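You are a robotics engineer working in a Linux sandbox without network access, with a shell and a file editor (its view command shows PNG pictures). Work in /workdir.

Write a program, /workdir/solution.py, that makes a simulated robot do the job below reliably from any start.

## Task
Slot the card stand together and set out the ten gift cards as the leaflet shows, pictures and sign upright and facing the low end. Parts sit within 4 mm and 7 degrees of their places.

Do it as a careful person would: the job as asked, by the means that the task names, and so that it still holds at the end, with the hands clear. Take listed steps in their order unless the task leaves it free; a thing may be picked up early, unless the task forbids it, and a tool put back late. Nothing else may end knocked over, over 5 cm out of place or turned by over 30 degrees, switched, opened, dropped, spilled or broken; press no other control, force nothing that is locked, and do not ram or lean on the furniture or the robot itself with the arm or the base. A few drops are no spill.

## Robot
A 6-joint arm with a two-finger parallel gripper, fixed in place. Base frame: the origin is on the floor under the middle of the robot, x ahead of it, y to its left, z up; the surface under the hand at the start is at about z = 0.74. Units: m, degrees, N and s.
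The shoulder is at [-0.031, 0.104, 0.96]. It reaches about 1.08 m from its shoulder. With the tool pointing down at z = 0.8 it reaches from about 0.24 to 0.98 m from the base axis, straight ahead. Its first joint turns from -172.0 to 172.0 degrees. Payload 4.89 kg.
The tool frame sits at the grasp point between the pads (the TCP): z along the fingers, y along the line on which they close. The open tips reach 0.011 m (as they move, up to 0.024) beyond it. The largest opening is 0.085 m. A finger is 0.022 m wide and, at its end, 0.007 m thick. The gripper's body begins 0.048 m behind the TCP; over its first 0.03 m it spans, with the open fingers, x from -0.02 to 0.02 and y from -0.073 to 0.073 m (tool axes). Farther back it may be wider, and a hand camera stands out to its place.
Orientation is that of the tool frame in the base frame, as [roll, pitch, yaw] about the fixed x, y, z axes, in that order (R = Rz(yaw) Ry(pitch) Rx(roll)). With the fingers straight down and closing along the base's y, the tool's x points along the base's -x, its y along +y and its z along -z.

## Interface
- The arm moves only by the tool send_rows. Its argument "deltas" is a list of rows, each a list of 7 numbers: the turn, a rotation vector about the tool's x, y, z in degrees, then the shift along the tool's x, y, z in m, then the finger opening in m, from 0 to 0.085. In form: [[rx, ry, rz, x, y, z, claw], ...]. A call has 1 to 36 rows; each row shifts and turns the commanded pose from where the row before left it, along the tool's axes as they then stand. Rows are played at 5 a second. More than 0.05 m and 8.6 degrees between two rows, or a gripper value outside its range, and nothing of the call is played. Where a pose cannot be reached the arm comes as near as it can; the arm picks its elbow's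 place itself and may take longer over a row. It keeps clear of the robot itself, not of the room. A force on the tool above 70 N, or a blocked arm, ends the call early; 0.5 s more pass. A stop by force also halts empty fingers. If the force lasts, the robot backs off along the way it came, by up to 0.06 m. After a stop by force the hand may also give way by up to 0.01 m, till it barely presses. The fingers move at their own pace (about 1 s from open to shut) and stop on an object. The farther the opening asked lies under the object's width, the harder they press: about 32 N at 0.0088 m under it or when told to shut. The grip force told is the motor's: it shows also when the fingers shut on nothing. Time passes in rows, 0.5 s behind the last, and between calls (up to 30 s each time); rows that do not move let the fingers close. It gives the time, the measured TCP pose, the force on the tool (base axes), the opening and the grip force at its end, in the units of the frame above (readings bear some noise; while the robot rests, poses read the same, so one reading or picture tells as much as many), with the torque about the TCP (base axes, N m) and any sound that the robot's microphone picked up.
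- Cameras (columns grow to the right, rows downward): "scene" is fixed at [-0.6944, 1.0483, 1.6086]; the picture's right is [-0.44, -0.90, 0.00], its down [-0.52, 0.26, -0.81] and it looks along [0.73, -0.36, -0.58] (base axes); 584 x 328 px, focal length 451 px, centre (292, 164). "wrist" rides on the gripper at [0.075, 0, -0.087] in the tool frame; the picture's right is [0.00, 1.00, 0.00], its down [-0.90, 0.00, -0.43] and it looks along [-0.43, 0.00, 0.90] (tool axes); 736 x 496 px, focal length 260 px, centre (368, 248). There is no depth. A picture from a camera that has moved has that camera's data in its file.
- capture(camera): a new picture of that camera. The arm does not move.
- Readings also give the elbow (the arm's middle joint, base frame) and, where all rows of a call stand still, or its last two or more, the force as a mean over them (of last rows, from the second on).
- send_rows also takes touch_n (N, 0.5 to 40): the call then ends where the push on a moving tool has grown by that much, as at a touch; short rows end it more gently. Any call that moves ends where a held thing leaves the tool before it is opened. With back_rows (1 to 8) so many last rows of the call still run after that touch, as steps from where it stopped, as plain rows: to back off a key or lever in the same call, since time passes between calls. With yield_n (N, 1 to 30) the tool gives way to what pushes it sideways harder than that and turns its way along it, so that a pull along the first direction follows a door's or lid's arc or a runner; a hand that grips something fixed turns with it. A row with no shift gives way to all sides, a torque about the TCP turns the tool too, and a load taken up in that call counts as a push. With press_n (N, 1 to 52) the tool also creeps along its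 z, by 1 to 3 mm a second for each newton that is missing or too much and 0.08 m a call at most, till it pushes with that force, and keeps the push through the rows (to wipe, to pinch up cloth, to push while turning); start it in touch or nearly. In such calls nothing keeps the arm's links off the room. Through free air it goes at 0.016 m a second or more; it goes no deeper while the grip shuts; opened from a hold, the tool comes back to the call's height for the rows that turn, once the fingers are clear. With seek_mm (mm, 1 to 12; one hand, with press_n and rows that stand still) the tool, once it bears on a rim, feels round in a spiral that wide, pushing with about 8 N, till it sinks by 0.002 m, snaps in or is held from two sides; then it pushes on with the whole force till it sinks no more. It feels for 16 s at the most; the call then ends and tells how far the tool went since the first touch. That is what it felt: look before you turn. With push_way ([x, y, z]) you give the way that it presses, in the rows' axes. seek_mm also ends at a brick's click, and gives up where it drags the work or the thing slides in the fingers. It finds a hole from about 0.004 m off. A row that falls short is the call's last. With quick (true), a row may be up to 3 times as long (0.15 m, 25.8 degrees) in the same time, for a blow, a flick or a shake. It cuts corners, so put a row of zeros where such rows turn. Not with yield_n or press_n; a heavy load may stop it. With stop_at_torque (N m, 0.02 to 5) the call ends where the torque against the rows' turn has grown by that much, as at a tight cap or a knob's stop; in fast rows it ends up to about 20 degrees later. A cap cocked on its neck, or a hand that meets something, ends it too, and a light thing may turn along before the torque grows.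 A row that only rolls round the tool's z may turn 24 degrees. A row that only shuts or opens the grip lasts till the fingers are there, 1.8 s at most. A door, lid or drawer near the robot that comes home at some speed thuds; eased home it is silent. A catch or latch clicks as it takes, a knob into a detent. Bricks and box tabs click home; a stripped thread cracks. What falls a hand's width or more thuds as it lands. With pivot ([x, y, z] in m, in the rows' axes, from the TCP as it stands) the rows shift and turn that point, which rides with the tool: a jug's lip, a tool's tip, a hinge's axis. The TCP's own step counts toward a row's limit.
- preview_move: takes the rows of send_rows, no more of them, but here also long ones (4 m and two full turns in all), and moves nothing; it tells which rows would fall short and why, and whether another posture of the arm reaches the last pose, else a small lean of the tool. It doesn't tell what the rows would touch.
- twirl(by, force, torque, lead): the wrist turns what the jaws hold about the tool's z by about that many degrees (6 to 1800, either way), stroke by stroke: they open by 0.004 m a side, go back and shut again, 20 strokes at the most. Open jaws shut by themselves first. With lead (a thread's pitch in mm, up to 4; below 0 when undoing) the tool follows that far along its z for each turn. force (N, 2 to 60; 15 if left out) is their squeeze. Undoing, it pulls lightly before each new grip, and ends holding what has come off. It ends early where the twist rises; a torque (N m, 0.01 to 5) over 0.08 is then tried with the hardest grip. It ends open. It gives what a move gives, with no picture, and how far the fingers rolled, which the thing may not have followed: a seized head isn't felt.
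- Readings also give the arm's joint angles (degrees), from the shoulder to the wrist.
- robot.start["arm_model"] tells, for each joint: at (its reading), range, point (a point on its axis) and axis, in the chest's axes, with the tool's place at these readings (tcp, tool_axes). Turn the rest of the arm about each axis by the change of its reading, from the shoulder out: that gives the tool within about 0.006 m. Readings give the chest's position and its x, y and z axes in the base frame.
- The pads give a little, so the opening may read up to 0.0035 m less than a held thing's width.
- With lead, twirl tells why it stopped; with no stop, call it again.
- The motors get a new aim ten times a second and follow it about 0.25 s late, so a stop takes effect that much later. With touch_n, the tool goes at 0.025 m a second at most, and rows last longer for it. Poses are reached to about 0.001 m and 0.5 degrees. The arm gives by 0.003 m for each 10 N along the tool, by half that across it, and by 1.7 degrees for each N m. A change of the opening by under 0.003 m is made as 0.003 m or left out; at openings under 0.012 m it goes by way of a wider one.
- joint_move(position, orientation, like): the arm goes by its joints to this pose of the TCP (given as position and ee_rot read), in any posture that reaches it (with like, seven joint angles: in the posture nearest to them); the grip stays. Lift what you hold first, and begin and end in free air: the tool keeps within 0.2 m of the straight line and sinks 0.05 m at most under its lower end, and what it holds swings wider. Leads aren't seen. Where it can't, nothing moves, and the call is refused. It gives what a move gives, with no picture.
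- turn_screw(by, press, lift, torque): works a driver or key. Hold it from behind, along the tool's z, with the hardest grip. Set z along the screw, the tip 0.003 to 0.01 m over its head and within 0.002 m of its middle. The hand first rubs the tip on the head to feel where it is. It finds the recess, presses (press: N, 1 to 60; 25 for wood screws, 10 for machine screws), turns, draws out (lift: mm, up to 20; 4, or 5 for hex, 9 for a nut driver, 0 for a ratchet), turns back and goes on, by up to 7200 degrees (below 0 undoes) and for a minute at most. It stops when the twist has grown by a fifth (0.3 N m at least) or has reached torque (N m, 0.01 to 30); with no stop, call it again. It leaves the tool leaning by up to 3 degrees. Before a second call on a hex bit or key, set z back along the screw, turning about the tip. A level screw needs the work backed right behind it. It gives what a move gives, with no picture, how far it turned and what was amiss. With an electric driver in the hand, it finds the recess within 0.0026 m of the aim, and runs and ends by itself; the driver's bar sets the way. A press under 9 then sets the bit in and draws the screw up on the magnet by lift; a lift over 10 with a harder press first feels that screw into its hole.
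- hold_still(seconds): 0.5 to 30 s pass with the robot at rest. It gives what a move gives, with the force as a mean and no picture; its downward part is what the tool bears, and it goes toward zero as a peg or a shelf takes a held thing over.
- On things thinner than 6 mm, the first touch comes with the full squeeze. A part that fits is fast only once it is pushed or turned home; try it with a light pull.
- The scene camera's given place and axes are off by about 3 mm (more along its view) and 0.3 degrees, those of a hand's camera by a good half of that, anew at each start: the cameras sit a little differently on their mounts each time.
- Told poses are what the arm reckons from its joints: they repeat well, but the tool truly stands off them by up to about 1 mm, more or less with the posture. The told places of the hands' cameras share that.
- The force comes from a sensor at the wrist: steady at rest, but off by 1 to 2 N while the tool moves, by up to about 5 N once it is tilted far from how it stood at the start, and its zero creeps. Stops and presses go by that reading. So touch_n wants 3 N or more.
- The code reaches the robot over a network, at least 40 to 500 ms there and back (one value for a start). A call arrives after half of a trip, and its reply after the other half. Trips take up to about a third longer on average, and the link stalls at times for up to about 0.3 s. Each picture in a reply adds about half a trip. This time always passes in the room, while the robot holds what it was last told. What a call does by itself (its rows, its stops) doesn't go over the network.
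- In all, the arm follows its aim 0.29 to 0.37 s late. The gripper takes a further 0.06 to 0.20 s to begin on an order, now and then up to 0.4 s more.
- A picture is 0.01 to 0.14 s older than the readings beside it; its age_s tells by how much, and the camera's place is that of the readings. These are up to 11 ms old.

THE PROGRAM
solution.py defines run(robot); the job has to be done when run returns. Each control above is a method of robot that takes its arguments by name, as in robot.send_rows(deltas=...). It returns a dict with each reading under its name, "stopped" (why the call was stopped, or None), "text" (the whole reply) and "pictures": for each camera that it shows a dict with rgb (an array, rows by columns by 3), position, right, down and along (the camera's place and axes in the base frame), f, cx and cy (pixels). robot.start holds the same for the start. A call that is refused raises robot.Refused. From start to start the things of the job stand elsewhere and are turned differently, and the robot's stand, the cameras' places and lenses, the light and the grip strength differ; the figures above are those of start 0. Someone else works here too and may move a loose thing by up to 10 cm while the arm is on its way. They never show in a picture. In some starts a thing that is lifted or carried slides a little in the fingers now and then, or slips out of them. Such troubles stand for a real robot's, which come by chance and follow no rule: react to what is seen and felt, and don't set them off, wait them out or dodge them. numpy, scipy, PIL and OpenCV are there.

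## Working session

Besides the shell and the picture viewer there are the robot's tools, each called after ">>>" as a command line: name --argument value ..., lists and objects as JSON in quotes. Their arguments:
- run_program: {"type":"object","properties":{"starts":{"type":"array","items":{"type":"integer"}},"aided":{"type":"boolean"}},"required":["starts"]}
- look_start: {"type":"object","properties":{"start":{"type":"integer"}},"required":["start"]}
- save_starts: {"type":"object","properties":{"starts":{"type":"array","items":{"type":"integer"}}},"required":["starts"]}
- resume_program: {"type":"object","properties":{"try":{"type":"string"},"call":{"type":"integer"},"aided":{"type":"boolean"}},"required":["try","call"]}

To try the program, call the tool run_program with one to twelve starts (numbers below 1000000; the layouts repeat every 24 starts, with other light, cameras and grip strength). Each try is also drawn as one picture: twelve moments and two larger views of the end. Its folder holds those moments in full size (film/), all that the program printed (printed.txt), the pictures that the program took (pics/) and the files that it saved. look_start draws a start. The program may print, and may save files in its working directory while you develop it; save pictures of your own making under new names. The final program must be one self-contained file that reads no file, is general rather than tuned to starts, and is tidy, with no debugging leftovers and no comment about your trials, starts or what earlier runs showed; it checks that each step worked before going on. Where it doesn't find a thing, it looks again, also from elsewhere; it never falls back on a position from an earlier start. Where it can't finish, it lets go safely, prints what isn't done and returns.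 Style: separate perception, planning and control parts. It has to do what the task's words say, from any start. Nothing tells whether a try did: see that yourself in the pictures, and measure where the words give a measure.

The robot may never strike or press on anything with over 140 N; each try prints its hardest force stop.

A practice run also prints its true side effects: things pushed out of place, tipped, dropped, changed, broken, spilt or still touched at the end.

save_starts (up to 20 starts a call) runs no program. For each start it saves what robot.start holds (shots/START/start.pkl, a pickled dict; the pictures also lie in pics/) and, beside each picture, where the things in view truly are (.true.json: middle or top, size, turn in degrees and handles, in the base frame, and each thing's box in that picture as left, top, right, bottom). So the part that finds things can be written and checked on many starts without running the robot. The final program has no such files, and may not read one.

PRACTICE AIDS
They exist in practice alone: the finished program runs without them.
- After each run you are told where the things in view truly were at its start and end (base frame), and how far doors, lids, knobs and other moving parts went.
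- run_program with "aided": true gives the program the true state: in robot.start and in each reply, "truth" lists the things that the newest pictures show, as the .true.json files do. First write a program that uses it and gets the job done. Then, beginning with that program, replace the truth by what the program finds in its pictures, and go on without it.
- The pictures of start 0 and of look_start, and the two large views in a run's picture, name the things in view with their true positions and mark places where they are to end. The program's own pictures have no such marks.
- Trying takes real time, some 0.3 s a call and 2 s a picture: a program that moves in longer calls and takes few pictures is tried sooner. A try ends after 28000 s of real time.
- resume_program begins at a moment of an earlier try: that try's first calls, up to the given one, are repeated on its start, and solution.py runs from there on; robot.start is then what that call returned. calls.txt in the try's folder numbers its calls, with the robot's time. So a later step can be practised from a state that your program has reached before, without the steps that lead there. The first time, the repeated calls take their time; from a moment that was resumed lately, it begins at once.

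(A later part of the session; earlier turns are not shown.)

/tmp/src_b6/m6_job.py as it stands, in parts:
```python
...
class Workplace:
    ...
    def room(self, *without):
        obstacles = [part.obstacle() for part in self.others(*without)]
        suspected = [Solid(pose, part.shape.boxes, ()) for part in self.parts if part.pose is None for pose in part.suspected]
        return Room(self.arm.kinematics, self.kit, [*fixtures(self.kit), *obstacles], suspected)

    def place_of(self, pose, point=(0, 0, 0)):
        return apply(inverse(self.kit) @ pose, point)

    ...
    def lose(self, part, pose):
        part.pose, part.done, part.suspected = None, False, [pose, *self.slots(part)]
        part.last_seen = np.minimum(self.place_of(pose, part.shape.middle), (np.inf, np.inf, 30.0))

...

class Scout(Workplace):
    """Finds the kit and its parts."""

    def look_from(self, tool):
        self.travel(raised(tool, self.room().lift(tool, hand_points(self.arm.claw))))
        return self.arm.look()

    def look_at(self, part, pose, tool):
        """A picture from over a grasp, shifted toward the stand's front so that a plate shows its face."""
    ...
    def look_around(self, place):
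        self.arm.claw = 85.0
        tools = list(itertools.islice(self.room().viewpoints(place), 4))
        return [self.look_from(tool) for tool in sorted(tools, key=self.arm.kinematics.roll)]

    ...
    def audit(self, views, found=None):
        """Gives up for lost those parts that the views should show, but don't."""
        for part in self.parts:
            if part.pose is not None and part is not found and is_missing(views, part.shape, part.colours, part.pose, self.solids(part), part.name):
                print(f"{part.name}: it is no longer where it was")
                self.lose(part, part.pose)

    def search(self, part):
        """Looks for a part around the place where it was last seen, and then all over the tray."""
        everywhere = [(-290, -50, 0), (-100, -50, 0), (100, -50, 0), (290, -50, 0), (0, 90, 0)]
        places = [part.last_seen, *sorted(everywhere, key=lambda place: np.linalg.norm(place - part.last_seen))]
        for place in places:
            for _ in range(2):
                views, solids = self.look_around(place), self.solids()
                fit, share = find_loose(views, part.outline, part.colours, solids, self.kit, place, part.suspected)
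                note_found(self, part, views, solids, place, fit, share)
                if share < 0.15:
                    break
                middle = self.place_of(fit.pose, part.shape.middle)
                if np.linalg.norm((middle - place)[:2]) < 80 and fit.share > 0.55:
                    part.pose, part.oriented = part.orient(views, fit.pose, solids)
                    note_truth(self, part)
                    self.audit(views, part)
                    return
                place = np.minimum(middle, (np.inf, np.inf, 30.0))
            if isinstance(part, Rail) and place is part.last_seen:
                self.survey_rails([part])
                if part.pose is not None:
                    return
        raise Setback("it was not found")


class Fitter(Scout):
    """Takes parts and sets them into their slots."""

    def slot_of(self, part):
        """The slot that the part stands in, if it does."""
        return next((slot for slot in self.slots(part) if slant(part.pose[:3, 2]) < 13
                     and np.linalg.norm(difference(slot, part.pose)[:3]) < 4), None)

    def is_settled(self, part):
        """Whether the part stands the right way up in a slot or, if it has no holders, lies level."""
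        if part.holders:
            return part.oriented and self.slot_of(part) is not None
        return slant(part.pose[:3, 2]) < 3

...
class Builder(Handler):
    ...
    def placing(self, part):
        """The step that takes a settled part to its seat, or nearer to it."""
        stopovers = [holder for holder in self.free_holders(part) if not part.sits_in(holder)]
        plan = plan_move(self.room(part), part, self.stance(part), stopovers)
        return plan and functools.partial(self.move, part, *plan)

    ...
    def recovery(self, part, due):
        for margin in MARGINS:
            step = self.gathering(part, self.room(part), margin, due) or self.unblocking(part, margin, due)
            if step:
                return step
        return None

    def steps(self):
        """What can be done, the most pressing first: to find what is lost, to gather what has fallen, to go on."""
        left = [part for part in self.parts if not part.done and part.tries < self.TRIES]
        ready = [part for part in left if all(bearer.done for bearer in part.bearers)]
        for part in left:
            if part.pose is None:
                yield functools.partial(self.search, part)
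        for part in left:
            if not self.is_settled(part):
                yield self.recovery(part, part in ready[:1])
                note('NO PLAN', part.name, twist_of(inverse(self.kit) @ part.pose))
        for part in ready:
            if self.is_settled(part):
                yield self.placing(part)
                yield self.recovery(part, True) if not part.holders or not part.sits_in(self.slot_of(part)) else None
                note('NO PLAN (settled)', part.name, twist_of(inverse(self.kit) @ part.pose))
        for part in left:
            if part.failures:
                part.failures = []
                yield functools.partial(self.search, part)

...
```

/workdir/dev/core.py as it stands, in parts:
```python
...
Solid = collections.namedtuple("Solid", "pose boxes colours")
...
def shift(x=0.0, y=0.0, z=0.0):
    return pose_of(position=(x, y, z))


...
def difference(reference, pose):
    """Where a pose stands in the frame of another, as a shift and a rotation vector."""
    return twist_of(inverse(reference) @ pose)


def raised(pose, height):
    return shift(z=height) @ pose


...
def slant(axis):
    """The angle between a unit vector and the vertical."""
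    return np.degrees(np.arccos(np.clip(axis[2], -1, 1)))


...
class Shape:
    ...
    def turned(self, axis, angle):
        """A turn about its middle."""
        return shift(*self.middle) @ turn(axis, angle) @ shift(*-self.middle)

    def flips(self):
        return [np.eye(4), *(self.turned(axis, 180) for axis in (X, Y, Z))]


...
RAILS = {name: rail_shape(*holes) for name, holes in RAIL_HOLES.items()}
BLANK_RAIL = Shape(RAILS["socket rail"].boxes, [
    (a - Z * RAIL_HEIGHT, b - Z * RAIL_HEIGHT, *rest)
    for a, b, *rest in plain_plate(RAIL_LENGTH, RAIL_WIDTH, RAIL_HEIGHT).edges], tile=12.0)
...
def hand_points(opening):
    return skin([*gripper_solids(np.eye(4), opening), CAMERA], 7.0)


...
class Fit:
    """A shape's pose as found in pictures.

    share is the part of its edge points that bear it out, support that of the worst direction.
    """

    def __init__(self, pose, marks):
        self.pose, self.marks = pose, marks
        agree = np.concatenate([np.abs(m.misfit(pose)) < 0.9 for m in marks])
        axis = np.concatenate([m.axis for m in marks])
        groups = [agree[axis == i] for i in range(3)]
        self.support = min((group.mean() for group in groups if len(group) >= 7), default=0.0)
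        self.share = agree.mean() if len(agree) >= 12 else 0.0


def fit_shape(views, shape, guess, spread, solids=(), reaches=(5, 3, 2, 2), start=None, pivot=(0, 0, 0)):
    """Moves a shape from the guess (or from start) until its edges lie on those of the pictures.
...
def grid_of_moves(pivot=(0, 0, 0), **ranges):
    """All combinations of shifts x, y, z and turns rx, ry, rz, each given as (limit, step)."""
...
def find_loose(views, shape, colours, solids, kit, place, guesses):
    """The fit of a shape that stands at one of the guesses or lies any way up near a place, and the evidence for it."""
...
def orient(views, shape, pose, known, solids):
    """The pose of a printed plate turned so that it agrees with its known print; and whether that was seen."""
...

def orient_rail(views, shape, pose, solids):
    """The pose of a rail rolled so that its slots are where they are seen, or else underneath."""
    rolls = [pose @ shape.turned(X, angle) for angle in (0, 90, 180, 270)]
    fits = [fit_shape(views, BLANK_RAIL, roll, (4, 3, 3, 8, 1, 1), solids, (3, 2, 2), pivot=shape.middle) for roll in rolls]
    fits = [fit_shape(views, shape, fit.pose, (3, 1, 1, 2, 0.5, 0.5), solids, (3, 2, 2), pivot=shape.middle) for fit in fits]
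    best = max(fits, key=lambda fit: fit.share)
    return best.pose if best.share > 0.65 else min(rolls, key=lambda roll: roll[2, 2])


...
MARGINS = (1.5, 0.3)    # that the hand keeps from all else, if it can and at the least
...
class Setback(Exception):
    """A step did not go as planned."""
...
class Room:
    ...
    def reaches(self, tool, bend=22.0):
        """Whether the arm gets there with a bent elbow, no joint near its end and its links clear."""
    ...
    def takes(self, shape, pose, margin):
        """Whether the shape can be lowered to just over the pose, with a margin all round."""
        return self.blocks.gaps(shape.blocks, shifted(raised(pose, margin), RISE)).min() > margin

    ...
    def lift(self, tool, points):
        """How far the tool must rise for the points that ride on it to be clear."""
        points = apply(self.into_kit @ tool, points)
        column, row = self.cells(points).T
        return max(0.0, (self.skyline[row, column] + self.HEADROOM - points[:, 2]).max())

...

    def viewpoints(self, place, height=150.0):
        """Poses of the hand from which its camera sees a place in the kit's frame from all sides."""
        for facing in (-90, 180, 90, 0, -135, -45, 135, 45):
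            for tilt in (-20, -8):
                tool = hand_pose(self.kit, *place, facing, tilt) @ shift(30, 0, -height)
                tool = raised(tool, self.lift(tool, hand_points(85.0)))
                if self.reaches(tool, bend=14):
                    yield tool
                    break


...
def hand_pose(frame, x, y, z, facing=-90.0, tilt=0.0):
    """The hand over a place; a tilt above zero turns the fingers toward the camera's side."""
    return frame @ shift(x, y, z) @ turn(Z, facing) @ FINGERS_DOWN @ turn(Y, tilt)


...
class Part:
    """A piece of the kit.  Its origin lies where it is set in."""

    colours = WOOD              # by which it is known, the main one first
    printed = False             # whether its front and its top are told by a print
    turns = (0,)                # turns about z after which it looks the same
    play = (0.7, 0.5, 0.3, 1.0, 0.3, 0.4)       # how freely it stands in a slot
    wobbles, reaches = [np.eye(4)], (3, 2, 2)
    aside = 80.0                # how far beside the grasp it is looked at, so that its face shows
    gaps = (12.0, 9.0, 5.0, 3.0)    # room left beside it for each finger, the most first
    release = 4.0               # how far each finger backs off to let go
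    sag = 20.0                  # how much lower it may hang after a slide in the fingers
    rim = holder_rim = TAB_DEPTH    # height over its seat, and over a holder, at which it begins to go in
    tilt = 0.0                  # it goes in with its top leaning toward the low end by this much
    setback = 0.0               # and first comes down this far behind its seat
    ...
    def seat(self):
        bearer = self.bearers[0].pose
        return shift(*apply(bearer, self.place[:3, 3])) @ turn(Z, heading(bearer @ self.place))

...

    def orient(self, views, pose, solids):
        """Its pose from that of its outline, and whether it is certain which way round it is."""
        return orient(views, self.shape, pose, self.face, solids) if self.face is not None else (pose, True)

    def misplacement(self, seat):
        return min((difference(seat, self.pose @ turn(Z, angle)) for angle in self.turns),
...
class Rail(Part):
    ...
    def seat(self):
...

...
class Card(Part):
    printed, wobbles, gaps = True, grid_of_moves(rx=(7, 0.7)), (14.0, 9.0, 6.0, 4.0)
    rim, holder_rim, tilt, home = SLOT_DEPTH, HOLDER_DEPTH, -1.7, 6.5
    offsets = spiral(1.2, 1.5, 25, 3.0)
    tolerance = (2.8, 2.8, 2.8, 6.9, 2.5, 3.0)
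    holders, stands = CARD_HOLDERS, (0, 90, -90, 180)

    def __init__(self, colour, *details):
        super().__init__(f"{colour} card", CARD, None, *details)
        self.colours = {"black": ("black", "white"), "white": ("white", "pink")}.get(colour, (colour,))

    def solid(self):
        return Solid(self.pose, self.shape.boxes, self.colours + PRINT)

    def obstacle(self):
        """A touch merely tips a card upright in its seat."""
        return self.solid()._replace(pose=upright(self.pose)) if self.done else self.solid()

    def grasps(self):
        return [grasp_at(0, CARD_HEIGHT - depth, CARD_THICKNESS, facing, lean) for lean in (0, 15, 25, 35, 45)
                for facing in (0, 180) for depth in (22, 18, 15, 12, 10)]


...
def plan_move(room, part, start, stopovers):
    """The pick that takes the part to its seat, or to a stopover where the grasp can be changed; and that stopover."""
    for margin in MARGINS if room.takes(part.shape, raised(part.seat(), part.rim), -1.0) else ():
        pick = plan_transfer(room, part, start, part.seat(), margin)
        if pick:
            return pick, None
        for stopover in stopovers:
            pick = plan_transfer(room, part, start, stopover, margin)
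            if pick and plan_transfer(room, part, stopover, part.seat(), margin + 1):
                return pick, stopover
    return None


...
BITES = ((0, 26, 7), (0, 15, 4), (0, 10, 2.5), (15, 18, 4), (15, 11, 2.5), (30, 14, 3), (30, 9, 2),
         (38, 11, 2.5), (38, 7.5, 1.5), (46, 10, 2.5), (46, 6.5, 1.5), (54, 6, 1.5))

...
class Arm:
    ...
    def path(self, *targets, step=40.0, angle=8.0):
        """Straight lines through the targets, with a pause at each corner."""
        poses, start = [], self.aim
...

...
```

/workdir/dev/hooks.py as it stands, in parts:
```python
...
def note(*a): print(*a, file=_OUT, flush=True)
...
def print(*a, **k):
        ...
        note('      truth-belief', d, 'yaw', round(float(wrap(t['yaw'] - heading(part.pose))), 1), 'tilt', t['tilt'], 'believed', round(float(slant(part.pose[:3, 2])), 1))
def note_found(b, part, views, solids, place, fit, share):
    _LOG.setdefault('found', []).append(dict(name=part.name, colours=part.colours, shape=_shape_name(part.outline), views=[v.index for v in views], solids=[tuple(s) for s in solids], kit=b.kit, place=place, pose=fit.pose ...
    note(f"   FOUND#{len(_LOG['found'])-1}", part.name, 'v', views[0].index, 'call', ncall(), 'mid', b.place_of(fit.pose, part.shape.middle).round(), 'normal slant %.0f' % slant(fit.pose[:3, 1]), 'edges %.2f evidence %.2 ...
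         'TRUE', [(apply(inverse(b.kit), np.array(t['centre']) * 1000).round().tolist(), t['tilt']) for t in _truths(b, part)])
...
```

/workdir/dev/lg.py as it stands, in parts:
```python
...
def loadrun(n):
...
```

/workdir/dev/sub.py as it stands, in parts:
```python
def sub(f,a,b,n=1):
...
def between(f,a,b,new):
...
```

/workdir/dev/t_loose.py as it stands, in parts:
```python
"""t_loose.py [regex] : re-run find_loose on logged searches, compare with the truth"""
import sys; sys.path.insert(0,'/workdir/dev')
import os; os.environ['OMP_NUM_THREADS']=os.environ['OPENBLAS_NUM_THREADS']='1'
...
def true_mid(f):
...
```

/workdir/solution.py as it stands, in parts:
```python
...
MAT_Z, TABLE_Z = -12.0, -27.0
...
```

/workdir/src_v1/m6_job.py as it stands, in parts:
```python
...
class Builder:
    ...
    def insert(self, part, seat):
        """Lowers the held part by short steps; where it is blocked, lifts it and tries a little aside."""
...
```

```bash
cd /workdir && cat > /tmp/e1.py <<'EOF'
import sys; sys.path.insert(0,'/workdir/dev')
from sub import *
between(3,'def orient_rail(',None,'''def identify_rail(views, shapes, pose, solids):
    """Which of the shapes, the first if in doubt, a rail with its outline at this pose has; and its pose.

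    That is rolled so that the slots are where they are seen, or else underneath.
    """
    rolls = [pose @ BLANK_RAIL.turned(X, angle) for angle in (0, 90, 180, 270)]
    rolls = [fit_shape(views, BLANK_RAIL, roll, (4, 3, 3, 8, 1, 1), solids, (3, 2, 2), pivot=BLANK_RAIL.middle).pose
             for roll in rolls]
    fits = [(index, fit_shape(views, shape, roll, (3, 1, 1, 2, 0.5, 0.5), solids, (3, 2, 2), pivot=shape.middle))
            for index, shape in enumerate(shapes) for roll in rolls]
    note('      identify', [(i, f.count, round(f.share, 2)) for i, f in fits])
    index, fit = max(fits, key=lambda entry: entry[1].count * (entry[1].share - 0.65) + 4 * (entry[0] == 0))
    return (index, fit.pose) if fit.share > 0.65 else (0, min(rolls, key=lambda roll: roll[2, 2]))

''')
sub(3,'''        self.share = agree.mean() if len(agree) >= 12 else 0.0''','''        self.count, self.share = len(agree), agree.mean() if len(agree) >= 12 else 0.0''')
sub(3,'''    share is the part of its edge points that bear it out, support that of the worst direction.''','''    Of its count of edge points, share is the part that bears it out, and support that in the worst direction.''')
between(4,'    def viewpoints(','\n\nGrasp =','''    def viewpoints(self, place):
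        """Poses of the hand from which its camera sees a place in the kit's frame from all sides."""
        for facing in (-90, 180, 90, 0, -135, -45, 135, 45):
            tools = (hand_pose(self.kit, *place, facing, tilt) @ shift(30, 0, -distance)
                     for distance in (150, 185, 220, 260) for tilt in (-20, -8))
            yield from itertools.islice((tool for tool in tools if self.lift(tool, hand_points(85.0)) == 0
                                         and self.reaches(tool, bend=14)), 1)
''')
sub(4,'''    def orient(self, views, pose, solids):
        """Its pose from that of its outline, and whether it is certain which way round it is."""
        return orient(views, self.shape, pose, self.face, solids) if self.face is not None else (pose, True)

''','')
sub(4,'''    def orient(self, views, pose, solids):
        return orient_rail(views, self.shape, pose, solids), True

''','')
sub(4,'''    printed = False             # whether its front and its top are told by a print
''','''    printed = False             # whether its front and its top are told by a print
    certain = 0.76              # the merit of a sighting that ends a search
''')
sub(4,'''    printed, wobbles, gaps = True, grid_of_moves(rx=(7, 0.7)), (14.0, 9.0, 6.0, 4.0)''','''    printed, certain, wobbles, gaps = True, 1.1, grid_of_moves(rx=(7, 0.7)), (14.0, 9.0, 6.0, 4.0)''')
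sub(4,'''    for margin in MARGINS if room.takes(part.shape, raised(part.seat(), part.rim), -1.0) else ():''','''    for margin in MARGINS:''')
sub(4,'''(46, 6.5, 1.5), (54, 6, 1.5))''','''(46, 6.5, 1.5), (54, 6, 1.5), (0, 6, 2.5), (15, 6, 2))''')
between(6,'    def search(','\n\nclass Fitter','''    def sightings(self, part):
        """What looks like a lost part, around the place where it was last seen and then all over the tray."""
        everywhere = [(-290, -50, 10), (-110, -90, 30), (110, -90, 30), (280, -50, 0), (-110, 90, 30), (110, 90, 30)]
        guesses = [pose @ wobble for pose in part.suspected for wobble in part.wobbles]
        for place in (part.last_seen, *sorted(everywhere, key=lambda place: np.linalg.norm(place - part.last_seen))):
            for closer in (False, True):
                views, solids = self.look_around(place), self.solids()
                fit, evidence = find_loose(views, part.outline, part.colours, solids, self.kit, place, guesses)
                note_found(self, part, views, solids, place, fit, evidence, guesses)
                merit, middle = fit.share + evidence, self.place_of(fit.pose, part.shape.middle)
                if merit < 0.6:
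                    break
                if closer or np.linalg.norm(middle - place) < 70:
                    yield Sighting(merit * (fit.share > 0.55), fit.pose, views)
                    break
                place = middle

    def identify(self, part, views, pose):
        """Notes the pose of a part whose outline was found: which way round it is and, of a rail, which one it is."""
        if isinstance(part, Rail):
            rails = [part, *(rail for rail in self.parts if isinstance(rail, Rail) and rail is not part and not rail.done)]
            index, pose = identify_rail(views, [rail.shape for rail in rails], pose, self.solids())
            part.pose, rails[index].pose = rails[index].pose, pose
        elif part.face is not None:
            part.pose, part.oriented = orient(views, part.shape, pose, part.face, self.solids())
        elif part.printed:
            part.pose = min((pose @ flip for flip in part.shape.flips()),
                            key=lambda flipped: np.linalg.norm(difference(part.suspected[0], flipped)[3:]))
        else:
            part.pose = pose

    def search(self, part):
        best = Sighting(0.7, None, [])
        for sighting in self.sightings(part):
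            best = max(best, sighting, key=lambda entry: entry.merit)
            if best.merit > part.certain:
                break
        if best.pose is None:
            raise Setback("it was not found")
        self.identify(part, best.views, best.pose)
        self.audit(best.views, part)
''')
sub(6,'''        part.last_seen = np.minimum(self.place_of(pose, part.shape.middle), (np.inf, np.inf, 30.0))''','''        x, y, z = self.place_of(pose, part.shape.middle)
        part.last_seen = np.array([x, y, min(z, 80.0 if abs(x) < 145 and abs(y) < 75 else 25.0)])''')
sub(6,'''class Scout(Workplace):''','''Sighting = collections.namedtuple("Sighting", "merit pose views")


class Scout(Workplace):''')
sub(6,'''            if self.is_settled(part):
                yield self.placing(part)''','''            if self.is_settled(part) and self.room(part).takes(part.shape, raised(part.seat(), part.rim), -1.0):
                yield self.placing(part)''')
sub('/workdir/dev/hooks.py','def note_found(b, part, views, solids, place, fit, share):','def note_found(b, part, views, solids, place, fit, share, guesses=None):')
sub('/workdir/dev/hooks.py','face=part.face, truth','face=part.face, suspected=list(part.suspected), truth')
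EOF
python3 /tmp/e1.py && ./build.sh src/m6_job.py dev/hooks.py && cat > dev/t_ident.py <<'EOF'
import sys; sys.path.insert(0,'/workdir/dev')
from t_loose import *
import core; core.note=print
for a in sys.argv[1:]:
    r,n=a.split(':'); L,V=loadrun(r); f=L['found'][int(n)]; sol=[Solid(*s) for s in f['solids']]; kit=f['kit']; views=[V[i] for i in f['views']]
    g=[kit@shift(0,y,z) for y,z in ((57.4,112),(10.4,70),(-36.6,28))]
    fit,share=find_loose(views,BLANK_RAIL,f['colours'],sol,kit,f['place'],g)
    i,p=identify_rail(views,list(RAILS.values()),fit.pose,sol); print(a,f['name'],'->',list(RAILS)[i],round(slant(p[:3,2])),true_mid(f))
EOF
python3 dev/t_ident.py 19.0:0 19.8:0 21.5:5 21.9:26 21.9:29
```

```text
      identify [(0, 716, np.float64(0.82)), (0, 298, np.float64(0.62)), (0, 180, np.float64(0.89)), (0, 573, np.float64(0.57)), (1, 762, np.float64(0.88)), (1, 315, np.float64(0.6)), (1, 180, np.float64(0.89)), (1, 606, np.float64(0.55)), (2, 668, np.float64(0.87)), (2, 290, np.float64(0.64)), (2, 180, np.float64(0.89)), (2, 537, np.float64(0.59))]
19.0:0 four slot rail -> four slot rail 4 (array([292.41, -48.1 ,  15.59]), 5, 70.0)
      identify [(0, 147, np.float64(0.84)), (0, 619, np.float64(0.46)), (0, 744, np.float64(0.71)), (0, 303, np.float64(0.74)), (1, 147, np.float64(0.84)), (1, 659, np.float64(0.47)), (1, 802, np.float64(0.66)), (1, 307, np.float64(0.74)), (2, 147, np.float64(0.84)), (2, 580, np.float64(0.46)), (2, 696, np.float64(0.76)), (2, 298, np.float64(0.74))]
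19.8:0 three slot rail -> three slot rail 18 (array([ 28.8 , -40.63,  24.19]), 18, 136.0)
      identify [(0, 576, np.float64(0.8)), (0, 244, np.float64(0.57)), (0, 95, np.float64(0.54)), (0, 553, np.float64(0.24)), (1, 618, np.float64(0.67)), (1, 248, np.float64(0.56)), (1, 95, np.float64(0.54)), (1, 602, np.float64(0.23)), (2, 529, np.float64(0.8)), (2, 236, np.float64(0.59)), (2, 95, np.float64(0.54)), (2, 516, np.float64(0.25))]
21.5:5 socket rail -> socket rail 0 (array([  0.03,  57.09, 101.81]), 0, 134.0)
      identify [(0, 400, np.float64(0.62)), (0, 877, np.float64(0.36)), (0, 681, np.float64(0.37)), (0, 229, np.float64(0.4)), (1, 418, np.float64(0.61)), (1, 935, np.float64(0.36)), (1, 734, np.float64(0.35)), (1, 229, np.float64(0.4)), (2, 387, np.float64(0.62)), (2, 827, np.float64(0.38)), (2, 643, np.float64(0.38)), (2, 229, np.float64(0.4))]
21.9:26 socket rail -> socket rail 136 (array([  1.3 ,  62.52, 109.64]), 46, -45.0)
      identify [(0, 494, np.float64(0.43)), (0, 189, np.float64(0.31)), (0, 419, np.float64(0.43)), (0, 727, np.float64(0.38)), (1, 526, np.float64(0.36)), (1, 189, np.float64(0.31)), (1, 440, np.float64(0.44)), (1, 773, np.float64(0.36)), (2, 462, np.float64(0.39)), (2, 189, np.float64(0.31)), (2, 411, np.float64(0.46)), (2, 683, np.float64(0.4))]
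21.9:29 four slot rail -> socket rail 140 (array([  -3.94, -107.83,    2.55]), 11, 130.0)
```

```bash
cd /workdir && cat > /tmp/e1.py <<'EOF'
import sys; sys.path.insert(0,'/workdir/dev')
from sub import *
sub(6,'''                views, solids = self.look_around(place), self.solids()
                fit, evidence''','''                views, solids = self.look_around(place), self.solids()
                if not views:
                    break
                fit, evidence''')
sub(6,'''                place = middle

''','''                place = np.clip(middle, (-480, -240, TABLE_Z), (420, 200, 150))

''')
EOF
python3 /tmp/e1.py && ./build.sh src/m6_job.py dev/hooks.py && python3 -c "
import ast;ast.parse(open('solution.py').read())" && python3 -m pyflakes solution.py 2>&1 | head; timeout 200 python3 dev/sim.py Card 41 43; rm -rf src_v4; cp -r src src_v4; nohup dev/batch.sh b7 "Topper 0 60" "Sign 12 40" "Side 12 40" "Rail 40 100" > /tmp/b7.out 2>&1 &
```

```text
python3.13: No module named pyflakes
Card 41 ok   yellow car ([-306, -39, 1], 0, 90) msRsRm   28N 19s
Card 42 ok   pink card  ([-70, -34, 59], 93, 3) ms   24N 3s
```

>>> run_program --starts '[10,11,12,13,14,15,16,17,18,19,20,21]' --aided true

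```text
start 10: the program ran to its end; ended at 851 s after 340 calls; force stops 0; side effects: none; picture: runs/022_start10/film.png
truly, at the start (base frame, m): stepped side middle [0.15, 0.6, 0.814], turned -135.0 degrees; stepped side middle [0.274, 0.475, 0.814], turned 45.0 degrees; three slot rail middle [0.467, 0.431, 0.765], turned 45.0 degrees; four slot rail middle [0.507, 0.391, 0.765], turned 45.0 degrees; socket rail middle [0.428, 0.47, 0.765], turned 45.0 degrees; pink gift card middle [0.095, 0.894, 0.802], turned -45.0 degrees; green gift card middle [0.078, 0.736, 0.802], turned -45.0 degrees; yellow gift card middle [0.139, 0.938, 0.802], turned -45.0 degrees; blue gift card middle [0.034, 0.692, 0.802], turned -45.0 degrees; purple gift card middle [0.051, 0.85, 0.802], turned -45.0 degrees; orange gift card middle [0.21, 0.867, 0.802], turned -45.0 degrees; teal gift card middle [-0.036, 0.763, 0.802], turned -45.0 degrees; red gift card middle [0.166, 0.823, 0.802], turned -45.0 degrees; black gift card middle [0.007, 0.806, 0.802], turned -45.0 degrees; white gift card middle [0.122, 0.78, 0.802], turned -45.0 degrees; stand sign middle [0.504, 0.306, 0.775], turned -135.0 degrees
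truly, at the end (base frame, m): stepped side middle [0.265, 0.731, 0.814], turned -45.0 degrees; stepped side middle [0.406, 0.59, 0.814], turned -45.0 degrees; three slot rail middle [0.302, 0.628, 0.785], turned 135.0 degrees; four slot rail middle [0.336, 0.66, 0.827], turned -45.0 degrees; socket rail middle [0.369, 0.693, 0.869], turned 135.0 degrees; pink gift card middle [0.254, 0.678, 0.826], turned -45.0 degrees; green gift card middle [0.304, 0.629, 0.826], turned -45.0 degrees; yellow gift card middle [0.353, 0.58, 0.826], turned -45.0 degrees; blue gift card middle [0.264, 0.735, 0.868], turned -45.0 degrees; purple gift card middle [0.313, 0.686, 0.868], turned -45.0 degrees; orange gift card middle [0.361, 0.637, 0.868], turned -45.0 degrees; teal gift card middle [0.411, 0.589, 0.868], turned -45.0 degrees; red gift card middle [0.321, 0.743, 0.91], turned -45.0 degrees; black gift card middle [0.37, 0.695, 0.91], turned -45.0 degrees; white gift card middle [0.42, 0.646, 0.91], turned -45.0 degrees; stand sign middle [0.276, 0.601, 0.775], turned -45.0 degrees
socket rail: it is not where it should be
sign: it is no longer where it was
not done: []
calls 340 views 80 real 1401

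start 11: the program ran to its end; ended at 765 s after 344 calls; force stops 0; side effects: none; picture: runs/022_start11/film.png
truly, at the start (base frame, m): stepped side middle [0.185, 0.635, 0.814], turned -135.0 degrees; stepped side middle [0.31, 0.511, 0.814], turned 45.0 degrees; three slot rail middle [0.503, 0.466, 0.765], turned 45.0 degrees; four slot rail middle [0.542, 0.426, 0.765], turned 45.0 degrees; socket rail middle [0.463, 0.506, 0.765], turned 45.0 degrees; pink gift card middle [0.131, 0.93, 0.802], turned -45.0 degrees; green gift card middle [0.114, 0.771, 0.802], turned -45.0 degrees; yellow gift card middle [0.174, 0.973, 0.802], turned -45.0 degrees; blue gift card middle [0.07, 0.727, 0.802], turned -45.0 degrees; purple gift card middle [0.087, 0.886, 0.802], turned -45.0 degrees; orange gift card middle [0.245, 0.903, 0.802], turned -45.0 degrees; teal gift card middle [-0.001, 0.798, 0.802], turned -45.0 degrees; red gift card middle [0.201, 0.859, 0.802], turned -45.0 degrees; black gift card middle [0.043, 0.842, 0.802], turned -45.0 degrees; white gift card middle [0.157, 0.815, 0.802], turned -45.0 degrees; stand sign middle [0.54, 0.342, 0.775], turned -135.0 degrees
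truly, at the end (base frame, m): stepped side middle [0.301, 0.766, 0.814], turned -45.0 degrees; stepped side middle [0.442, 0.625, 0.814], turned -45.0 degrees; three slot rail middle [0.339, 0.663, 0.785], turned 135.0 degrees; four slot rail middle [0.371, 0.695, 0.827], turned -45.0 degrees; socket rail middle [0.405, 0.729, 0.869], turned 135.0 degrees; pink gift card middle [0.291, 0.712, 0.826], turned -45.0 degrees; green gift card middle [0.34, 0.664, 0.826], turned -45.0 degrees; yellow gift card middle [0.389, 0.615, 0.826], turned -45.0 degrees; blue gift card middle [0.299, 0.769, 0.868], turned -45.0 degrees; purple gift card middle [0.349, 0.721, 0.868], turned -45.0 degrees; orange gift card middle [0.397, 0.672, 0.868], turned -45.0 degrees; teal gift card middle [0.446, 0.623, 0.868], turned -45.0 degrees; red gift card middle [0.358, 0.78, 0.91], turned -45.0 degrees; black gift card middle [0.406, 0.73, 0.91], turned -45.0 degrees; white gift card middle [0.455, 0.681, 0.91], turned -45.0 degrees; stand sign middle [0.312, 0.636, 0.775], turned -45.0 degrees
not done: []
calls 344 views 74 real 1338

start 12: the program ran to its end; ended at 1028 s after 409 calls; force stops 0; side effects: none; picture: runs/022_start12/film.png
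truly, at the start (base frame, m): stepped side middle [0.291, 0.6, 0.814], turned -135.0 degrees; stepped side middle [0.416, 0.475, 0.814], turned 45.0 degrees; three slot rail middle [0.609, 0.431, 0.765], turned 45.0 degrees; four slot rail middle [0.648, 0.391, 0.765], turned 45.0 degrees; socket rail middle [0.569, 0.47, 0.765], turned 45.0 degrees; pink gift card middle [0.237, 0.894, 0.802], turned -45.0 degrees; green gift card middle [0.22, 0.736, 0.802], turned -45.0 degrees; yellow gift card middle [0.28, 0.938, 0.802], turned -45.0 degrees; blue gift card middle [0.176, 0.692, 0.802], turned -45.0 degrees; purple gift card middle [0.193, 0.85, 0.802], turned -45.0 degrees; orange gift card middle [0.351, 0.867, 0.802], turned -45.0 degrees; teal gift card middle [0.105, 0.763, 0.802], turned -45.0 degrees; red gift card middle [0.307, 0.823, 0.802], turned -45.0 degrees; black gift card middle [0.149, 0.806, 0.802], turned -45.0 degrees; white gift card middle [0.263, 0.78, 0.802], turned -45.0 degrees; stand sign middle [0.646, 0.306, 0.775], turned -135.0 degrees
truly, at the end (base frame, m): stepped side middle [0.406, 0.73, 0.814], turned -45.0 degrees; stepped side middle [0.548, 0.589, 0.814], turned -45.0 degrees; three slot rail middle [0.444, 0.626, 0.785], turned -45.0 degrees; four slot rail middle [0.477, 0.66, 0.827], turned -45.0 degrees; socket rail middle [0.51, 0.693, 0.869], turned -45.0 degrees; pink gift card middle [0.396, 0.677, 0.826], turned -45.0 degrees; green gift card middle [0.445, 0.627, 0.826], turned -45.0 degrees; yellow gift card middle [0.493, 0.579, 0.826], turned -45.0 degrees; blue gift card middle [0.405, 0.734, 0.868], turned -45.0 degrees; purple gift card middle [0.455, 0.686, 0.868], turned -45.0 degrees; orange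 gift card middle [0.503, 0.637, 0.868], turned -45.0 degrees; teal gift card middle [0.551, 0.588, 0.868], turned -45.0 degrees; red gift card middle [0.463, 0.742, 0.91], turned -45.0 degrees; black gift card middle [0.511, 0.695, 0.91], turned -45.0 degrees; white gift card middle [0.561, 0.646, 0.91], turned -45.0 degrees; stand sign middle [0.416, 0.602, 0.78], turned -45.0 degrees
left side: it slipped out of the fingers
orange card: it slipped out of the fingers
teal card: it slipped out of the fingers
not done: []
calls 409 views 94 real 1586

start 13: the program ran to its end; ended at 1022 s after 429 calls; force stops 0; side effects: none; picture: runs/022_start13/film.png
truly, at the start (base frame, m): stepped side middle [0.115, 0.635, 0.814], turned -135.0 degrees; stepped side middle [0.239, 0.511, 0.814], turned 45.0 degrees; three slot rail middle [0.432, 0.466, 0.765], turned 45.0 degrees; four slot rail middle [0.472, 0.426, 0.765], turned 45.0 degrees; socket rail middle [0.392, 0.506, 0.765], turned 45.0 degrees; pink gift card middle [0.06, 0.93, 0.802], turned -45.0 degrees; green gift card middle [0.043, 0.771, 0.802], turned -45.0 degrees; yellow gift card middle [0.104, 0.973, 0.802], turned -45.0 degrees; blue gift card middle [-0.001, 0.727, 0.802], turned -45.0 degrees; purple gift card middle [0.016, 0.886, 0.802], turned -45.0 degrees; orange gift card middle [0.174, 0.903, 0.802], turned -45.0 degrees; teal gift card middle [-0.072, 0.798, 0.802], turned -45.0 degrees; red gift card middle [0.131, 0.859, 0.802], turned -45.0 degrees; black gift card middle [-0.028, 0.842, 0.802], turned -45.0 degrees; white gift card middle [0.087, 0.815, 0.802], turned -45.0 degrees; stand sign middle [0.469, 0.342, 0.775], turned -135.0 degrees
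truly, at the end (base frame, m): stepped side middle [0.23, 0.767, 0.814], turned -45.0 degrees; stepped side middle [0.371, 0.626, 0.814], turned -45.0 degrees; three slot rail middle [0.268, 0.663, 0.785], turned 135.0 degrees; four slot rail middle [0.301, 0.697, 0.827], turned 135.0 degrees; socket rail middle [0.334, 0.73, 0.869], turned 135.0 degrees; pink gift card middle [0.22, 0.713, 0.826], turned -45.0 degrees; green gift card middle [0.269, 0.664, 0.826], turned -45.0 degrees; yellow gift card middle [0.318, 0.616, 0.826], turned -45.0 degrees; blue gift card middle [0.229, 0.77, 0.868], turned -45.0 degrees; purple gift card middle [0.278, 0.722, 0.868], turned -45.0 degrees; orange gift card middle [0.326, 0.673, 0.868], turned -45.0 degrees; teal gift card middle [0.375, 0.625, 0.868], turned -45.0 degrees; red gift card middle [0.288, 0.78, 0.91], turned -45.0 degrees; black gift card middle [0.335, 0.732, 0.91], turned -45.0 degrees; white gift card middle [0.384, 0.682, 0.91], turned -45.0 degrees; stand sign middle [0.241, 0.636, 0.775], turned -45.0 degrees
socket rail: it is not where it should be
not done: []
calls 429 views 112 real 1594

start 14: the program ran to its end; ended at 724 s after 318 calls; force stops 0; side effects: none; picture: runs/022_start14/film.png
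truly, at the start (base frame, m): stepped side middle [0.185, 0.635, 0.814], turned -135.0 degrees; stepped side middle [0.31, 0.511, 0.814], turned 45.0 degrees; three slot rail middle [0.503, 0.466, 0.765], turned 45.0 degrees; four slot rail middle [0.542, 0.426, 0.765], turned 45.0 degrees; socket rail middle [0.463, 0.506, 0.765], turned 45.0 degrees; pink gift card middle [0.131, 0.93, 0.802], turned -45.0 degrees; green gift card middle [0.114, 0.771, 0.802], turned -45.0 degrees; yellow gift card middle [0.174, 0.973, 0.802], turned -45.0 degrees; blue gift card middle [0.07, 0.727, 0.802], turned -45.0 degrees; purple gift card middle [0.087, 0.886, 0.802], turned -45.0 degrees; orange gift card middle [0.245, 0.903, 0.802], turned -45.0 degrees; teal gift card middle [-0.001, 0.798, 0.802], turned -45.0 degrees; red gift card middle [0.201, 0.859, 0.802], turned -45.0 degrees; black gift card middle [0.043, 0.842, 0.802], turned -45.0 degrees; white gift card middle [0.157, 0.815, 0.802], turned -45.0 degrees; stand sign middle [0.54, 0.342, 0.775], turned -135.0 degrees
truly, at the end (base frame, m): stepped side middle [0.3, 0.766, 0.814], turned -45.0 degrees; stepped side middle [0.442, 0.625, 0.814], turned -45.0 degrees; three slot rail middle [0.338, 0.661, 0.785], turned 135.0 degrees; four slot rail middle [0.371, 0.695, 0.827], turned -45.0 degrees; socket rail middle [0.404, 0.728, 0.869], turned 135.0 degrees; pink gift card middle [0.29, 0.711, 0.826], turned -45.0 degrees; green gift card middle [0.339, 0.662, 0.826], turned -45.0 degrees; yellow gift card middle [0.388, 0.613, 0.826], turned -45.0 degrees; blue gift card middle [0.299, 0.77, 0.868], turned -45.0 degrees; purple gift card middle [0.348, 0.721, 0.868], turned -45.0 degrees;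 orange gift card middle [0.396, 0.671, 0.868], turned -45.0 degrees; teal gift card middle [0.446, 0.624, 0.868], turned -45.0 degrees; red gift card middle [0.356, 0.778, 0.91], turned -45.0 degrees; black gift card middle [0.405, 0.729, 0.91], turned -45.0 degrees; white gift card middle [0.455, 0.681, 0.91], turned -45.0 degrees; stand sign middle [0.311, 0.636, 0.775], turned -45.0 degrees
not done: []
calls 318 views 72 real 1266

start 15: the program ran to its end; ended at 738 s after 333 calls; force stops 0; side effects: none; picture: runs/022_start15/film.png
truly, at the start (base frame, m): stepped side middle [0.185, 0.635, 0.814], turned -135.0 degrees; stepped side middle [0.31, 0.511, 0.814], turned 45.0 degrees; three slot rail middle [0.503, 0.466, 0.765], turned 45.0 degrees; four slot rail middle [0.542, 0.426, 0.765], turned 45.0 degrees; socket rail middle [0.463, 0.506, 0.765], turned 45.0 degrees; pink gift card middle [0.131, 0.93, 0.802], turned -45.0 degrees; green gift card middle [0.114, 0.771, 0.802], turned -45.0 degrees; yellow gift card middle [0.174, 0.973, 0.802], turned -45.0 degrees; blue gift card middle [0.07, 0.727, 0.802], turned -45.0 degrees; purple gift card middle [0.087, 0.886, 0.802], turned -45.0 degrees; orange gift card middle [0.245, 0.903, 0.802], turned -45.0 degrees; teal gift card middle [-0.001, 0.798, 0.802], turned -45.0 degrees; red gift card middle [0.201, 0.859, 0.802], turned -45.0 degrees; black gift card middle [0.043, 0.842, 0.802], turned -45.0 degrees; white gift card middle [0.157, 0.815, 0.802], turned -45.0 degrees; stand sign middle [0.54, 0.342, 0.775], turned -135.0 degrees
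truly, at the end (base frame, m): stepped side middle [0.3, 0.767, 0.814], turned -45.0 degrees; stepped side middle [0.441, 0.625, 0.814], turned -45.0 degrees; three slot rail middle [0.337, 0.663, 0.785], turned 135.0 degrees; four slot rail middle [0.371, 0.696, 0.827], turned -45.0 degrees; socket rail middle [0.404, 0.729, 0.869], turned 135.0 degrees; pink gift card middle [0.289, 0.713, 0.826], turned -45.0 degrees; green gift card middle [0.339, 0.665, 0.826], turned -45.0 degrees; yellow gift card middle [0.387, 0.616, 0.826], turned -45.0 degrees; blue gift card middle [0.299, 0.77, 0.868], turned -45.0 degrees; purple gift card middle [0.348, 0.723, 0.868], turned -45.0 degrees; orange gift card middle [0.396, 0.673, 0.868], turned -45.0 degrees; teal gift card middle [0.445, 0.625, 0.868], turned -45.0 degrees; red gift card middle [0.357, 0.78, 0.91], turned -45.0 degrees; black gift card middle [0.405, 0.731, 0.91], turned -45.0 degrees; white gift card middle [0.454, 0.682, 0.91], turned -45.0 degrees; stand sign middle [0.31, 0.638, 0.779], turned -45.0 degrees
not done: []
calls 333 views 74 real 1276

start 16: the program ran to its end; ended at 933 s after 347 calls; force stops 0; side effects: none; picture: runs/022_start16/film.png
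truly, at the start (base frame, m): stepped side middle [0.115, 0.564, 0.814], turned -135.0 degrees; stepped side middle [0.239, 0.44, 0.814], turned 45.0 degrees; three slot rail middle [0.432, 0.395, 0.765], turned 45.0 degrees; four slot rail middle [0.472, 0.356, 0.765], turned 45.0 degrees; socket rail middle [0.377, 0.409, 0.765], turned -138.0 degrees; pink gift card middle [0.06, 0.859, 0.802], turned -45.0 degrees; green gift card middle [0.043, 0.7, 0.802], turned -45.0 degrees; yellow gift card middle [0.104, 0.903, 0.802], turned -45.0 degrees; blue gift card middle [-0.001, 0.657, 0.802], turned -45.0 degrees; purple gift card middle [0.016, 0.815, 0.802], turned -45.0 degrees; orange gift card middle [0.174, 0.832, 0.802], turned -45.0 degrees; teal gift card middle [-0.072, 0.727, 0.802], turned -45.0 degrees; red gift card middle [0.131, 0.788, 0.802], turned -45.0 degrees; black gift card middle [-0.028, 0.771, 0.802], turned -45.0 degrees; white gift card middle [0.087, 0.744, 0.802], turned -45.0 degrees; stand sign middle [0.469, 0.271, 0.775], turned -135.0 degrees
truly, at the end (base frame, m): stepped side middle [0.229, 0.695, 0.814], turned -45.0 degrees; stepped side middle [0.371, 0.554, 0.814], turned -45.0 degrees; three slot rail middle [0.267, 0.591, 0.785], turned 135.0 degrees; four slot rail middle [0.3, 0.624, 0.827], turned -45.0 degrees; socket rail middle [0.333, 0.657, 0.869], turned -45.0 degrees; pink gift card middle [0.22, 0.641, 0.826], turned -45.0 degrees; green gift card middle [0.269, 0.593, 0.826], turned -45.0 degrees; yellow gift card middle [0.317, 0.542, 0.826], turned -45.0 degrees; blue gift card middle [0.229, 0.7, 0.868], turned -45.0 degrees; purple gift card middle [0.277, 0.649, 0.868], turned -45.0 degrees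; orange gift card middle [0.327, 0.601, 0.868], turned -45.0 degrees; teal gift card middle [0.372, 0.551, 0.868], turned -45.0 degrees; red gift card middle [0.286, 0.708, 0.91], turned -45.0 degrees; black gift card middle [0.334, 0.659, 0.91], turned -45.0 degrees; white gift card middle [0.384, 0.61, 0.91], turned -45.0 degrees; stand sign middle [0.241, 0.565, 0.775], turned -45.0 degrees
white card: it slipped out of the fingers
not done: []
calls 347 views 78 real 1550

start 17: the program ran to its end; ended at 728 s after 310 calls; force stops 0; side effects: none; picture: runs/022_start17/film.png
truly, at the start (base frame, m): stepped side middle [0.48, 0.418, 0.814], turned -180.0 degrees; stepped side middle [0.48, 0.242, 0.814], turned 0.0 degrees; three slot rail middle [0.585, 0.074, 0.765], turned 0.0 degrees; four slot rail middle [0.585, 0.018, 0.765], turned 0.0 degrees; socket rail middle [0.51, 0.326, 0.765], turned 91.0 degrees; pink gift card middle [0.65, 0.665, 0.802], turned -90.0 degrees; green gift card middle [0.525, 0.565, 0.802], turned -90.0 degrees; yellow gift card middle [0.712, 0.665, 0.802], turned -90.0 degrees; blue gift card middle [0.464, 0.565, 0.802], turned -90.0 degrees; purple gift card middle [0.587, 0.665, 0.802], turned -90.0 degrees; orange gift card middle [0.712, 0.565, 0.802], turned -90.0 degrees; teal gift card middle [0.464, 0.665, 0.802], turned -90.0 degrees; red gift card middle [0.65, 0.565, 0.802], turned -90.0 degrees; black gift card middle [0.526, 0.665, 0.802], turned -90.0 degrees; white gift card middle [0.588, 0.565, 0.802], turned -90.0 degrees; stand sign middle [0.523, -0.04, 0.775], turned -180.0 degrees
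truly, at the end (base frame, m): stepped side middle [0.655, 0.43, 0.814], turned -90.0 degrees; stepped side middle [0.654, 0.23, 0.814], turned -90.0 degrees; three slot rail middle [0.608, 0.33, 0.785], turned 90.0 degrees; four slot rail middle [0.654, 0.33, 0.827], turned 90.0 degrees; socket rail middle [0.701, 0.33, 0.869], turned 90.0 degrees; pink gift card middle [0.609, 0.399, 0.826], turned -90.0 degrees; green gift card middle [0.609, 0.33, 0.826], turned -90.0 degrees; yellow gift card middle [0.609, 0.261, 0.826], turned -90.0 degrees; blue gift card middle [0.657, 0.433, 0.868], turned -90.0 degrees; purple gift card middle [0.656, 0.365, 0.868], turned -90.0 degrees; orange gift card middle [0.656, 0.296, 0.868], turned -90.0 degrees; teal gift card middle [0.656, 0.227, 0.868], turned -90.0 degrees; red gift card middle [0.704, 0.399, 0.91], turned -90.0 degrees; black gift card middle [0.703, 0.331, 0.91], turned -91.0 degrees; white gift card middle [0.702, 0.261, 0.91], turned -90.0 degrees; stand sign middle [0.57, 0.33, 0.775], turned -90.0 degrees
not done: []
calls 310 views 70 real 1275

start 18: the program ran to its end; ended at 833 s after 336 calls; force stops 0; side effects: none; picture: runs/022_start18/film.png
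truly, at the start (base frame, m): stepped side middle [0.115, 0.635, 0.814], turned -135.0 degrees; stepped side middle [0.239, 0.511, 0.814], turned 45.0 degrees; three slot rail middle [0.173, 0.526, 0.765], turned -47.0 degrees; four slot rail middle [0.472, 0.426, 0.765], turned 45.0 degrees; socket rail middle [0.392, 0.506, 0.765], turned 45.0 degrees; pink gift card middle [0.06, 0.93, 0.802], turned -45.0 degrees; green gift card middle [0.043, 0.771, 0.802], turned -45.0 degrees; yellow gift card middle [0.104, 0.973, 0.802], turned -45.0 degrees; blue gift card middle [-0.001, 0.727, 0.802], turned -45.0 degrees; purple gift card middle [0.016, 0.886, 0.802], turned -45.0 degrees; orange gift card middle [0.174, 0.903, 0.802], turned -45.0 degrees; teal gift card middle [-0.072, 0.798, 0.802], turned -45.0 degrees; red gift card middle [0.131, 0.859, 0.802], turned -45.0 degrees; black gift card middle [-0.028, 0.842, 0.802], turned -45.0 degrees; white gift card middle [0.087, 0.815, 0.802], turned -45.0 degrees; stand sign middle [0.469, 0.342, 0.775], turned -135.0 degrees
truly, at the end (base frame, m): stepped side middle [0.229, 0.767, 0.814], turned -45.0 degrees; stepped side middle [0.37, 0.625, 0.814], turned -45.0 degrees; three slot rail middle [0.266, 0.663, 0.785], turned -45.0 degrees; four slot rail middle [0.3, 0.696, 0.827], turned 135.0 degrees; socket rail middle [0.333, 0.728, 0.869], turned 135.0 degrees; pink gift card middle [0.219, 0.712, 0.826], turned -45.0 degrees; green gift card middle [0.267, 0.664, 0.826], turned -45.0 degrees; yellow gift card middle [0.316, 0.615, 0.826], turned -45.0 degrees; blue gift card middle [0.229, 0.771, 0.868], turned -45.0 degrees; purple gift card middle [0.277, 0.721, 0.868], turned -45.0 degrees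; orange gift card middle [0.325, 0.672, 0.868], turned -45.0 degrees; teal gift card middle [0.373, 0.624, 0.868], turned -45.0 degrees; red gift card middle [0.286, 0.779, 0.91], turned -45.0 degrees; black gift card middle [0.334, 0.731, 0.91], turned -45.0 degrees; white gift card middle [0.383, 0.681, 0.91], turned -45.0 degrees; stand sign middle [0.24, 0.637, 0.775], turned -45.0 degrees
not done: []
calls 336 views 76 real 1392

start 19: the program ran to its end; ended at 769 s after 328 calls; force stops 0; side effects: none; picture: runs/022_start19/film.png
truly, at the start (base frame, m): stepped side middle [0.48, 0.368, 0.814], turned -180.0 degrees; stepped side middle [0.48, 0.192, 0.814], turned 0.0 degrees; three slot rail middle [0.585, 0.024, 0.765], turned 0.0 degrees; four slot rail middle [0.585, -0.032, 0.765], turned 0.0 degrees; socket rail middle [0.585, 0.08, 0.765], turned 0.0 degrees; pink gift card middle [0.65, 0.615, 0.802], turned -90.0 degrees; green gift card middle [0.526, 0.515, 0.802], turned -90.0 degrees; yellow gift card middle [0.712, 0.615, 0.802], turned -90.0 degrees; blue gift card middle [0.463, 0.515, 0.802], turned -90.0 degrees; purple gift card middle [0.588, 0.615, 0.802], turned -90.0 degrees; orange gift card middle [0.712, 0.515, 0.802], turned -90.0 degrees; teal gift card middle [0.464, 0.615, 0.802], turned -90.0 degrees; red gift card middle [0.65, 0.515, 0.802], turned -90.0 degrees; black gift card middle [0.525, 0.615, 0.802], turned -90.0 degrees; white gift card middle [0.588, 0.515, 0.802], turned -90.0 degrees; stand sign middle [0.523, -0.09, 0.775], turned -180.0 degrees
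truly, at the end (base frame, m): stepped side middle [0.654, 0.379, 0.814], turned -90.0 degrees; stepped side middle [0.654, 0.18, 0.814], turned -90.0 degrees; three slot rail middle [0.606, 0.279, 0.785], turned 90.0 degrees; four slot rail middle [0.653, 0.28, 0.827], turned -90.0 degrees; socket rail middle [0.7, 0.279, 0.869], turned 90.0 degrees; pink gift card middle [0.608, 0.348, 0.826], turned -90.0 degrees; green gift card middle [0.608, 0.279, 0.826], turned -90.0 degrees; yellow gift card middle [0.609, 0.21, 0.826], turned -90.0 degrees; blue gift card middle [0.655, 0.383, 0.868], turned -90.0 degrees; purple gift card middle [0.656, 0.314, 0.868], turned -90.0 degrees; orange gift card middle [0.655, 0.245, 0.868], turned -91.0 degrees; teal gift card middle [0.656, 0.176, 0.868], turned -90.0 degrees; red gift card middle [0.703, 0.348, 0.91], turned -90.0 degrees; black gift card middle [0.702, 0.279, 0.91], turned -90.0 degrees; white gift card middle [0.702, 0.21, 0.91], turned -90.0 degrees; stand sign middle [0.57, 0.28, 0.775], turned -90.0 degrees
purple card: it slipped out of the fingers
not done: []
calls 328 views 73 real 1319

start 20: the program ran to its end; ended at 757 s after 330 calls; force stops 0; side effects: none; picture: runs/022_start20/film.png
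truly, at the start (base frame, m): stepped side middle [0.53, 0.418, 0.814], turned -180.0 degrees; stepped side middle [0.53, 0.242, 0.814], turned 0.0 degrees; three slot rail middle [0.635, 0.074, 0.765], turned 0.0 degrees; four slot rail middle [0.635, 0.018, 0.765], turned 0.0 degrees; socket rail middle [0.635, 0.13, 0.765], turned 0.0 degrees; pink gift card middle [0.7, 0.665, 0.802], turned -90.0 degrees; green gift card middle [0.576, 0.565, 0.802], turned -90.0 degrees; yellow gift card middle [0.762, 0.665, 0.802], turned -90.0 degrees; blue gift card middle [0.513, 0.565, 0.802], turned -90.0 degrees; purple gift card middle [0.638, 0.665, 0.802], turned -90.0 degrees; orange gift card middle [0.762, 0.565, 0.802], turned -90.0 degrees; teal gift card middle [0.514, 0.665, 0.802], turned -90.0 degrees; red gift card middle [0.7, 0.565, 0.802], turned -90.0 degrees; black gift card middle [0.575, 0.665, 0.802], turned -90.0 degrees; white gift card middle [0.638, 0.565, 0.802], turned -90.0 degrees; stand sign middle [0.573, -0.04, 0.775], turned -180.0 degrees
truly, at the end (base frame, m): stepped side middle [0.704, 0.429, 0.814], turned -90.0 degrees; stepped side middle [0.704, 0.229, 0.814], turned -90.0 degrees; three slot rail middle [0.657, 0.329, 0.785], turned 90.0 degrees; four slot rail middle [0.704, 0.329, 0.827], turned 90.0 degrees; socket rail middle [0.751, 0.329, 0.869], turned 90.0 degrees; pink gift card middle [0.659, 0.397, 0.826], turned -90.0 degrees; green gift card middle [0.659, 0.328, 0.826], turned -90.0 degrees; yellow gift card middle [0.659, 0.26, 0.826], turned -90.0 degrees; blue gift card middle [0.705, 0.432, 0.868], turned -90.0 degrees; purple gift card middle [0.706, 0.364, 0.868], turned -90.0 degrees; orange gift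 card middle [0.706, 0.294, 0.868], turned -90.0 degrees; teal gift card middle [0.706, 0.225, 0.868], turned -90.0 degrees; red gift card middle [0.753, 0.397, 0.91], turned -90.0 degrees; black gift card middle [0.753, 0.33, 0.91], turned -90.0 degrees; white gift card middle [0.753, 0.259, 0.91], turned -90.0 degrees; stand sign middle [0.62, 0.329, 0.775], turned -90.0 degrees
not done: []
calls 330 views 72 real 1300

start 21: the program ran to its end; ended at 872 s after 334 calls; force stops 0; side effects: none; picture: runs/022_start21/film.png
truly, at the start (base frame, m): stepped side middle [0.115, 0.635, 0.814], turned -135.0 degrees; stepped side middle [0.239, 0.511, 0.814], turned 45.0 degrees; three slot rail middle [0.432, 0.466, 0.765], turned 45.0 degrees; four slot rail middle [0.472, 0.426, 0.765], turned 45.0 degrees; socket rail middle [0.392, 0.506, 0.765], turned 45.0 degrees; pink gift card middle [0.06, 0.93, 0.802], turned -45.0 degrees; green gift card middle [0.043, 0.771, 0.802], turned -45.0 degrees; yellow gift card middle [0.104, 0.973, 0.802], turned -45.0 degrees; blue gift card middle [-0.001, 0.727, 0.802], turned -45.0 degrees; purple gift card middle [0.016, 0.886, 0.802], turned -45.0 degrees; orange gift card middle [0.174, 0.903, 0.802], turned -45.0 degrees; teal gift card middle [-0.072, 0.798, 0.802], turned -45.0 degrees; red gift card middle [0.131, 0.859, 0.802], turned -45.0 degrees; black gift card middle [-0.028, 0.842, 0.802], turned -45.0 degrees; white gift card middle [0.087, 0.815, 0.802], turned -45.0 degrees; stand sign middle [0.469, 0.342, 0.775], turned -135.0 degrees
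truly, at the end (base frame, m): stepped side middle [0.23, 0.767, 0.814], turned -45.0 degrees; stepped side middle [0.37, 0.625, 0.814], turned -45.0 degrees; three slot rail middle [0.267, 0.662, 0.785], turned 135.0 degrees; four slot rail middle [0.299, 0.696, 0.827], turned 135.0 degrees; socket rail middle [0.333, 0.729, 0.869], turned 135.0 degrees; pink gift card middle [0.22, 0.712, 0.826], turned -45.0 degrees; green gift card middle [0.268, 0.663, 0.826], turned -45.0 degrees; yellow gift card middle [0.317, 0.614, 0.826], turned -45.0 degrees; blue gift card middle [0.228, 0.77, 0.868], turned -45.0 degrees; purple gift card middle [0.276, 0.721, 0.868], turned -45.0 degrees; orange gift card middle [0.325, 0.672, 0.868], turned -45.0 degrees; teal gift card middle [0.373, 0.624, 0.868], turned -45.0 degrees; red gift card middle [0.286, 0.778, 0.91], turned -45.0 degrees; black gift card middle [0.334, 0.73, 0.91], turned -45.0 degrees; white gift card middle [0.383, 0.681, 0.91], turned -45.0 degrees; stand sign middle [0.24, 0.636, 0.775], turned -45.0 degrees
not done: []
calls 334 views 74 real 1414
```

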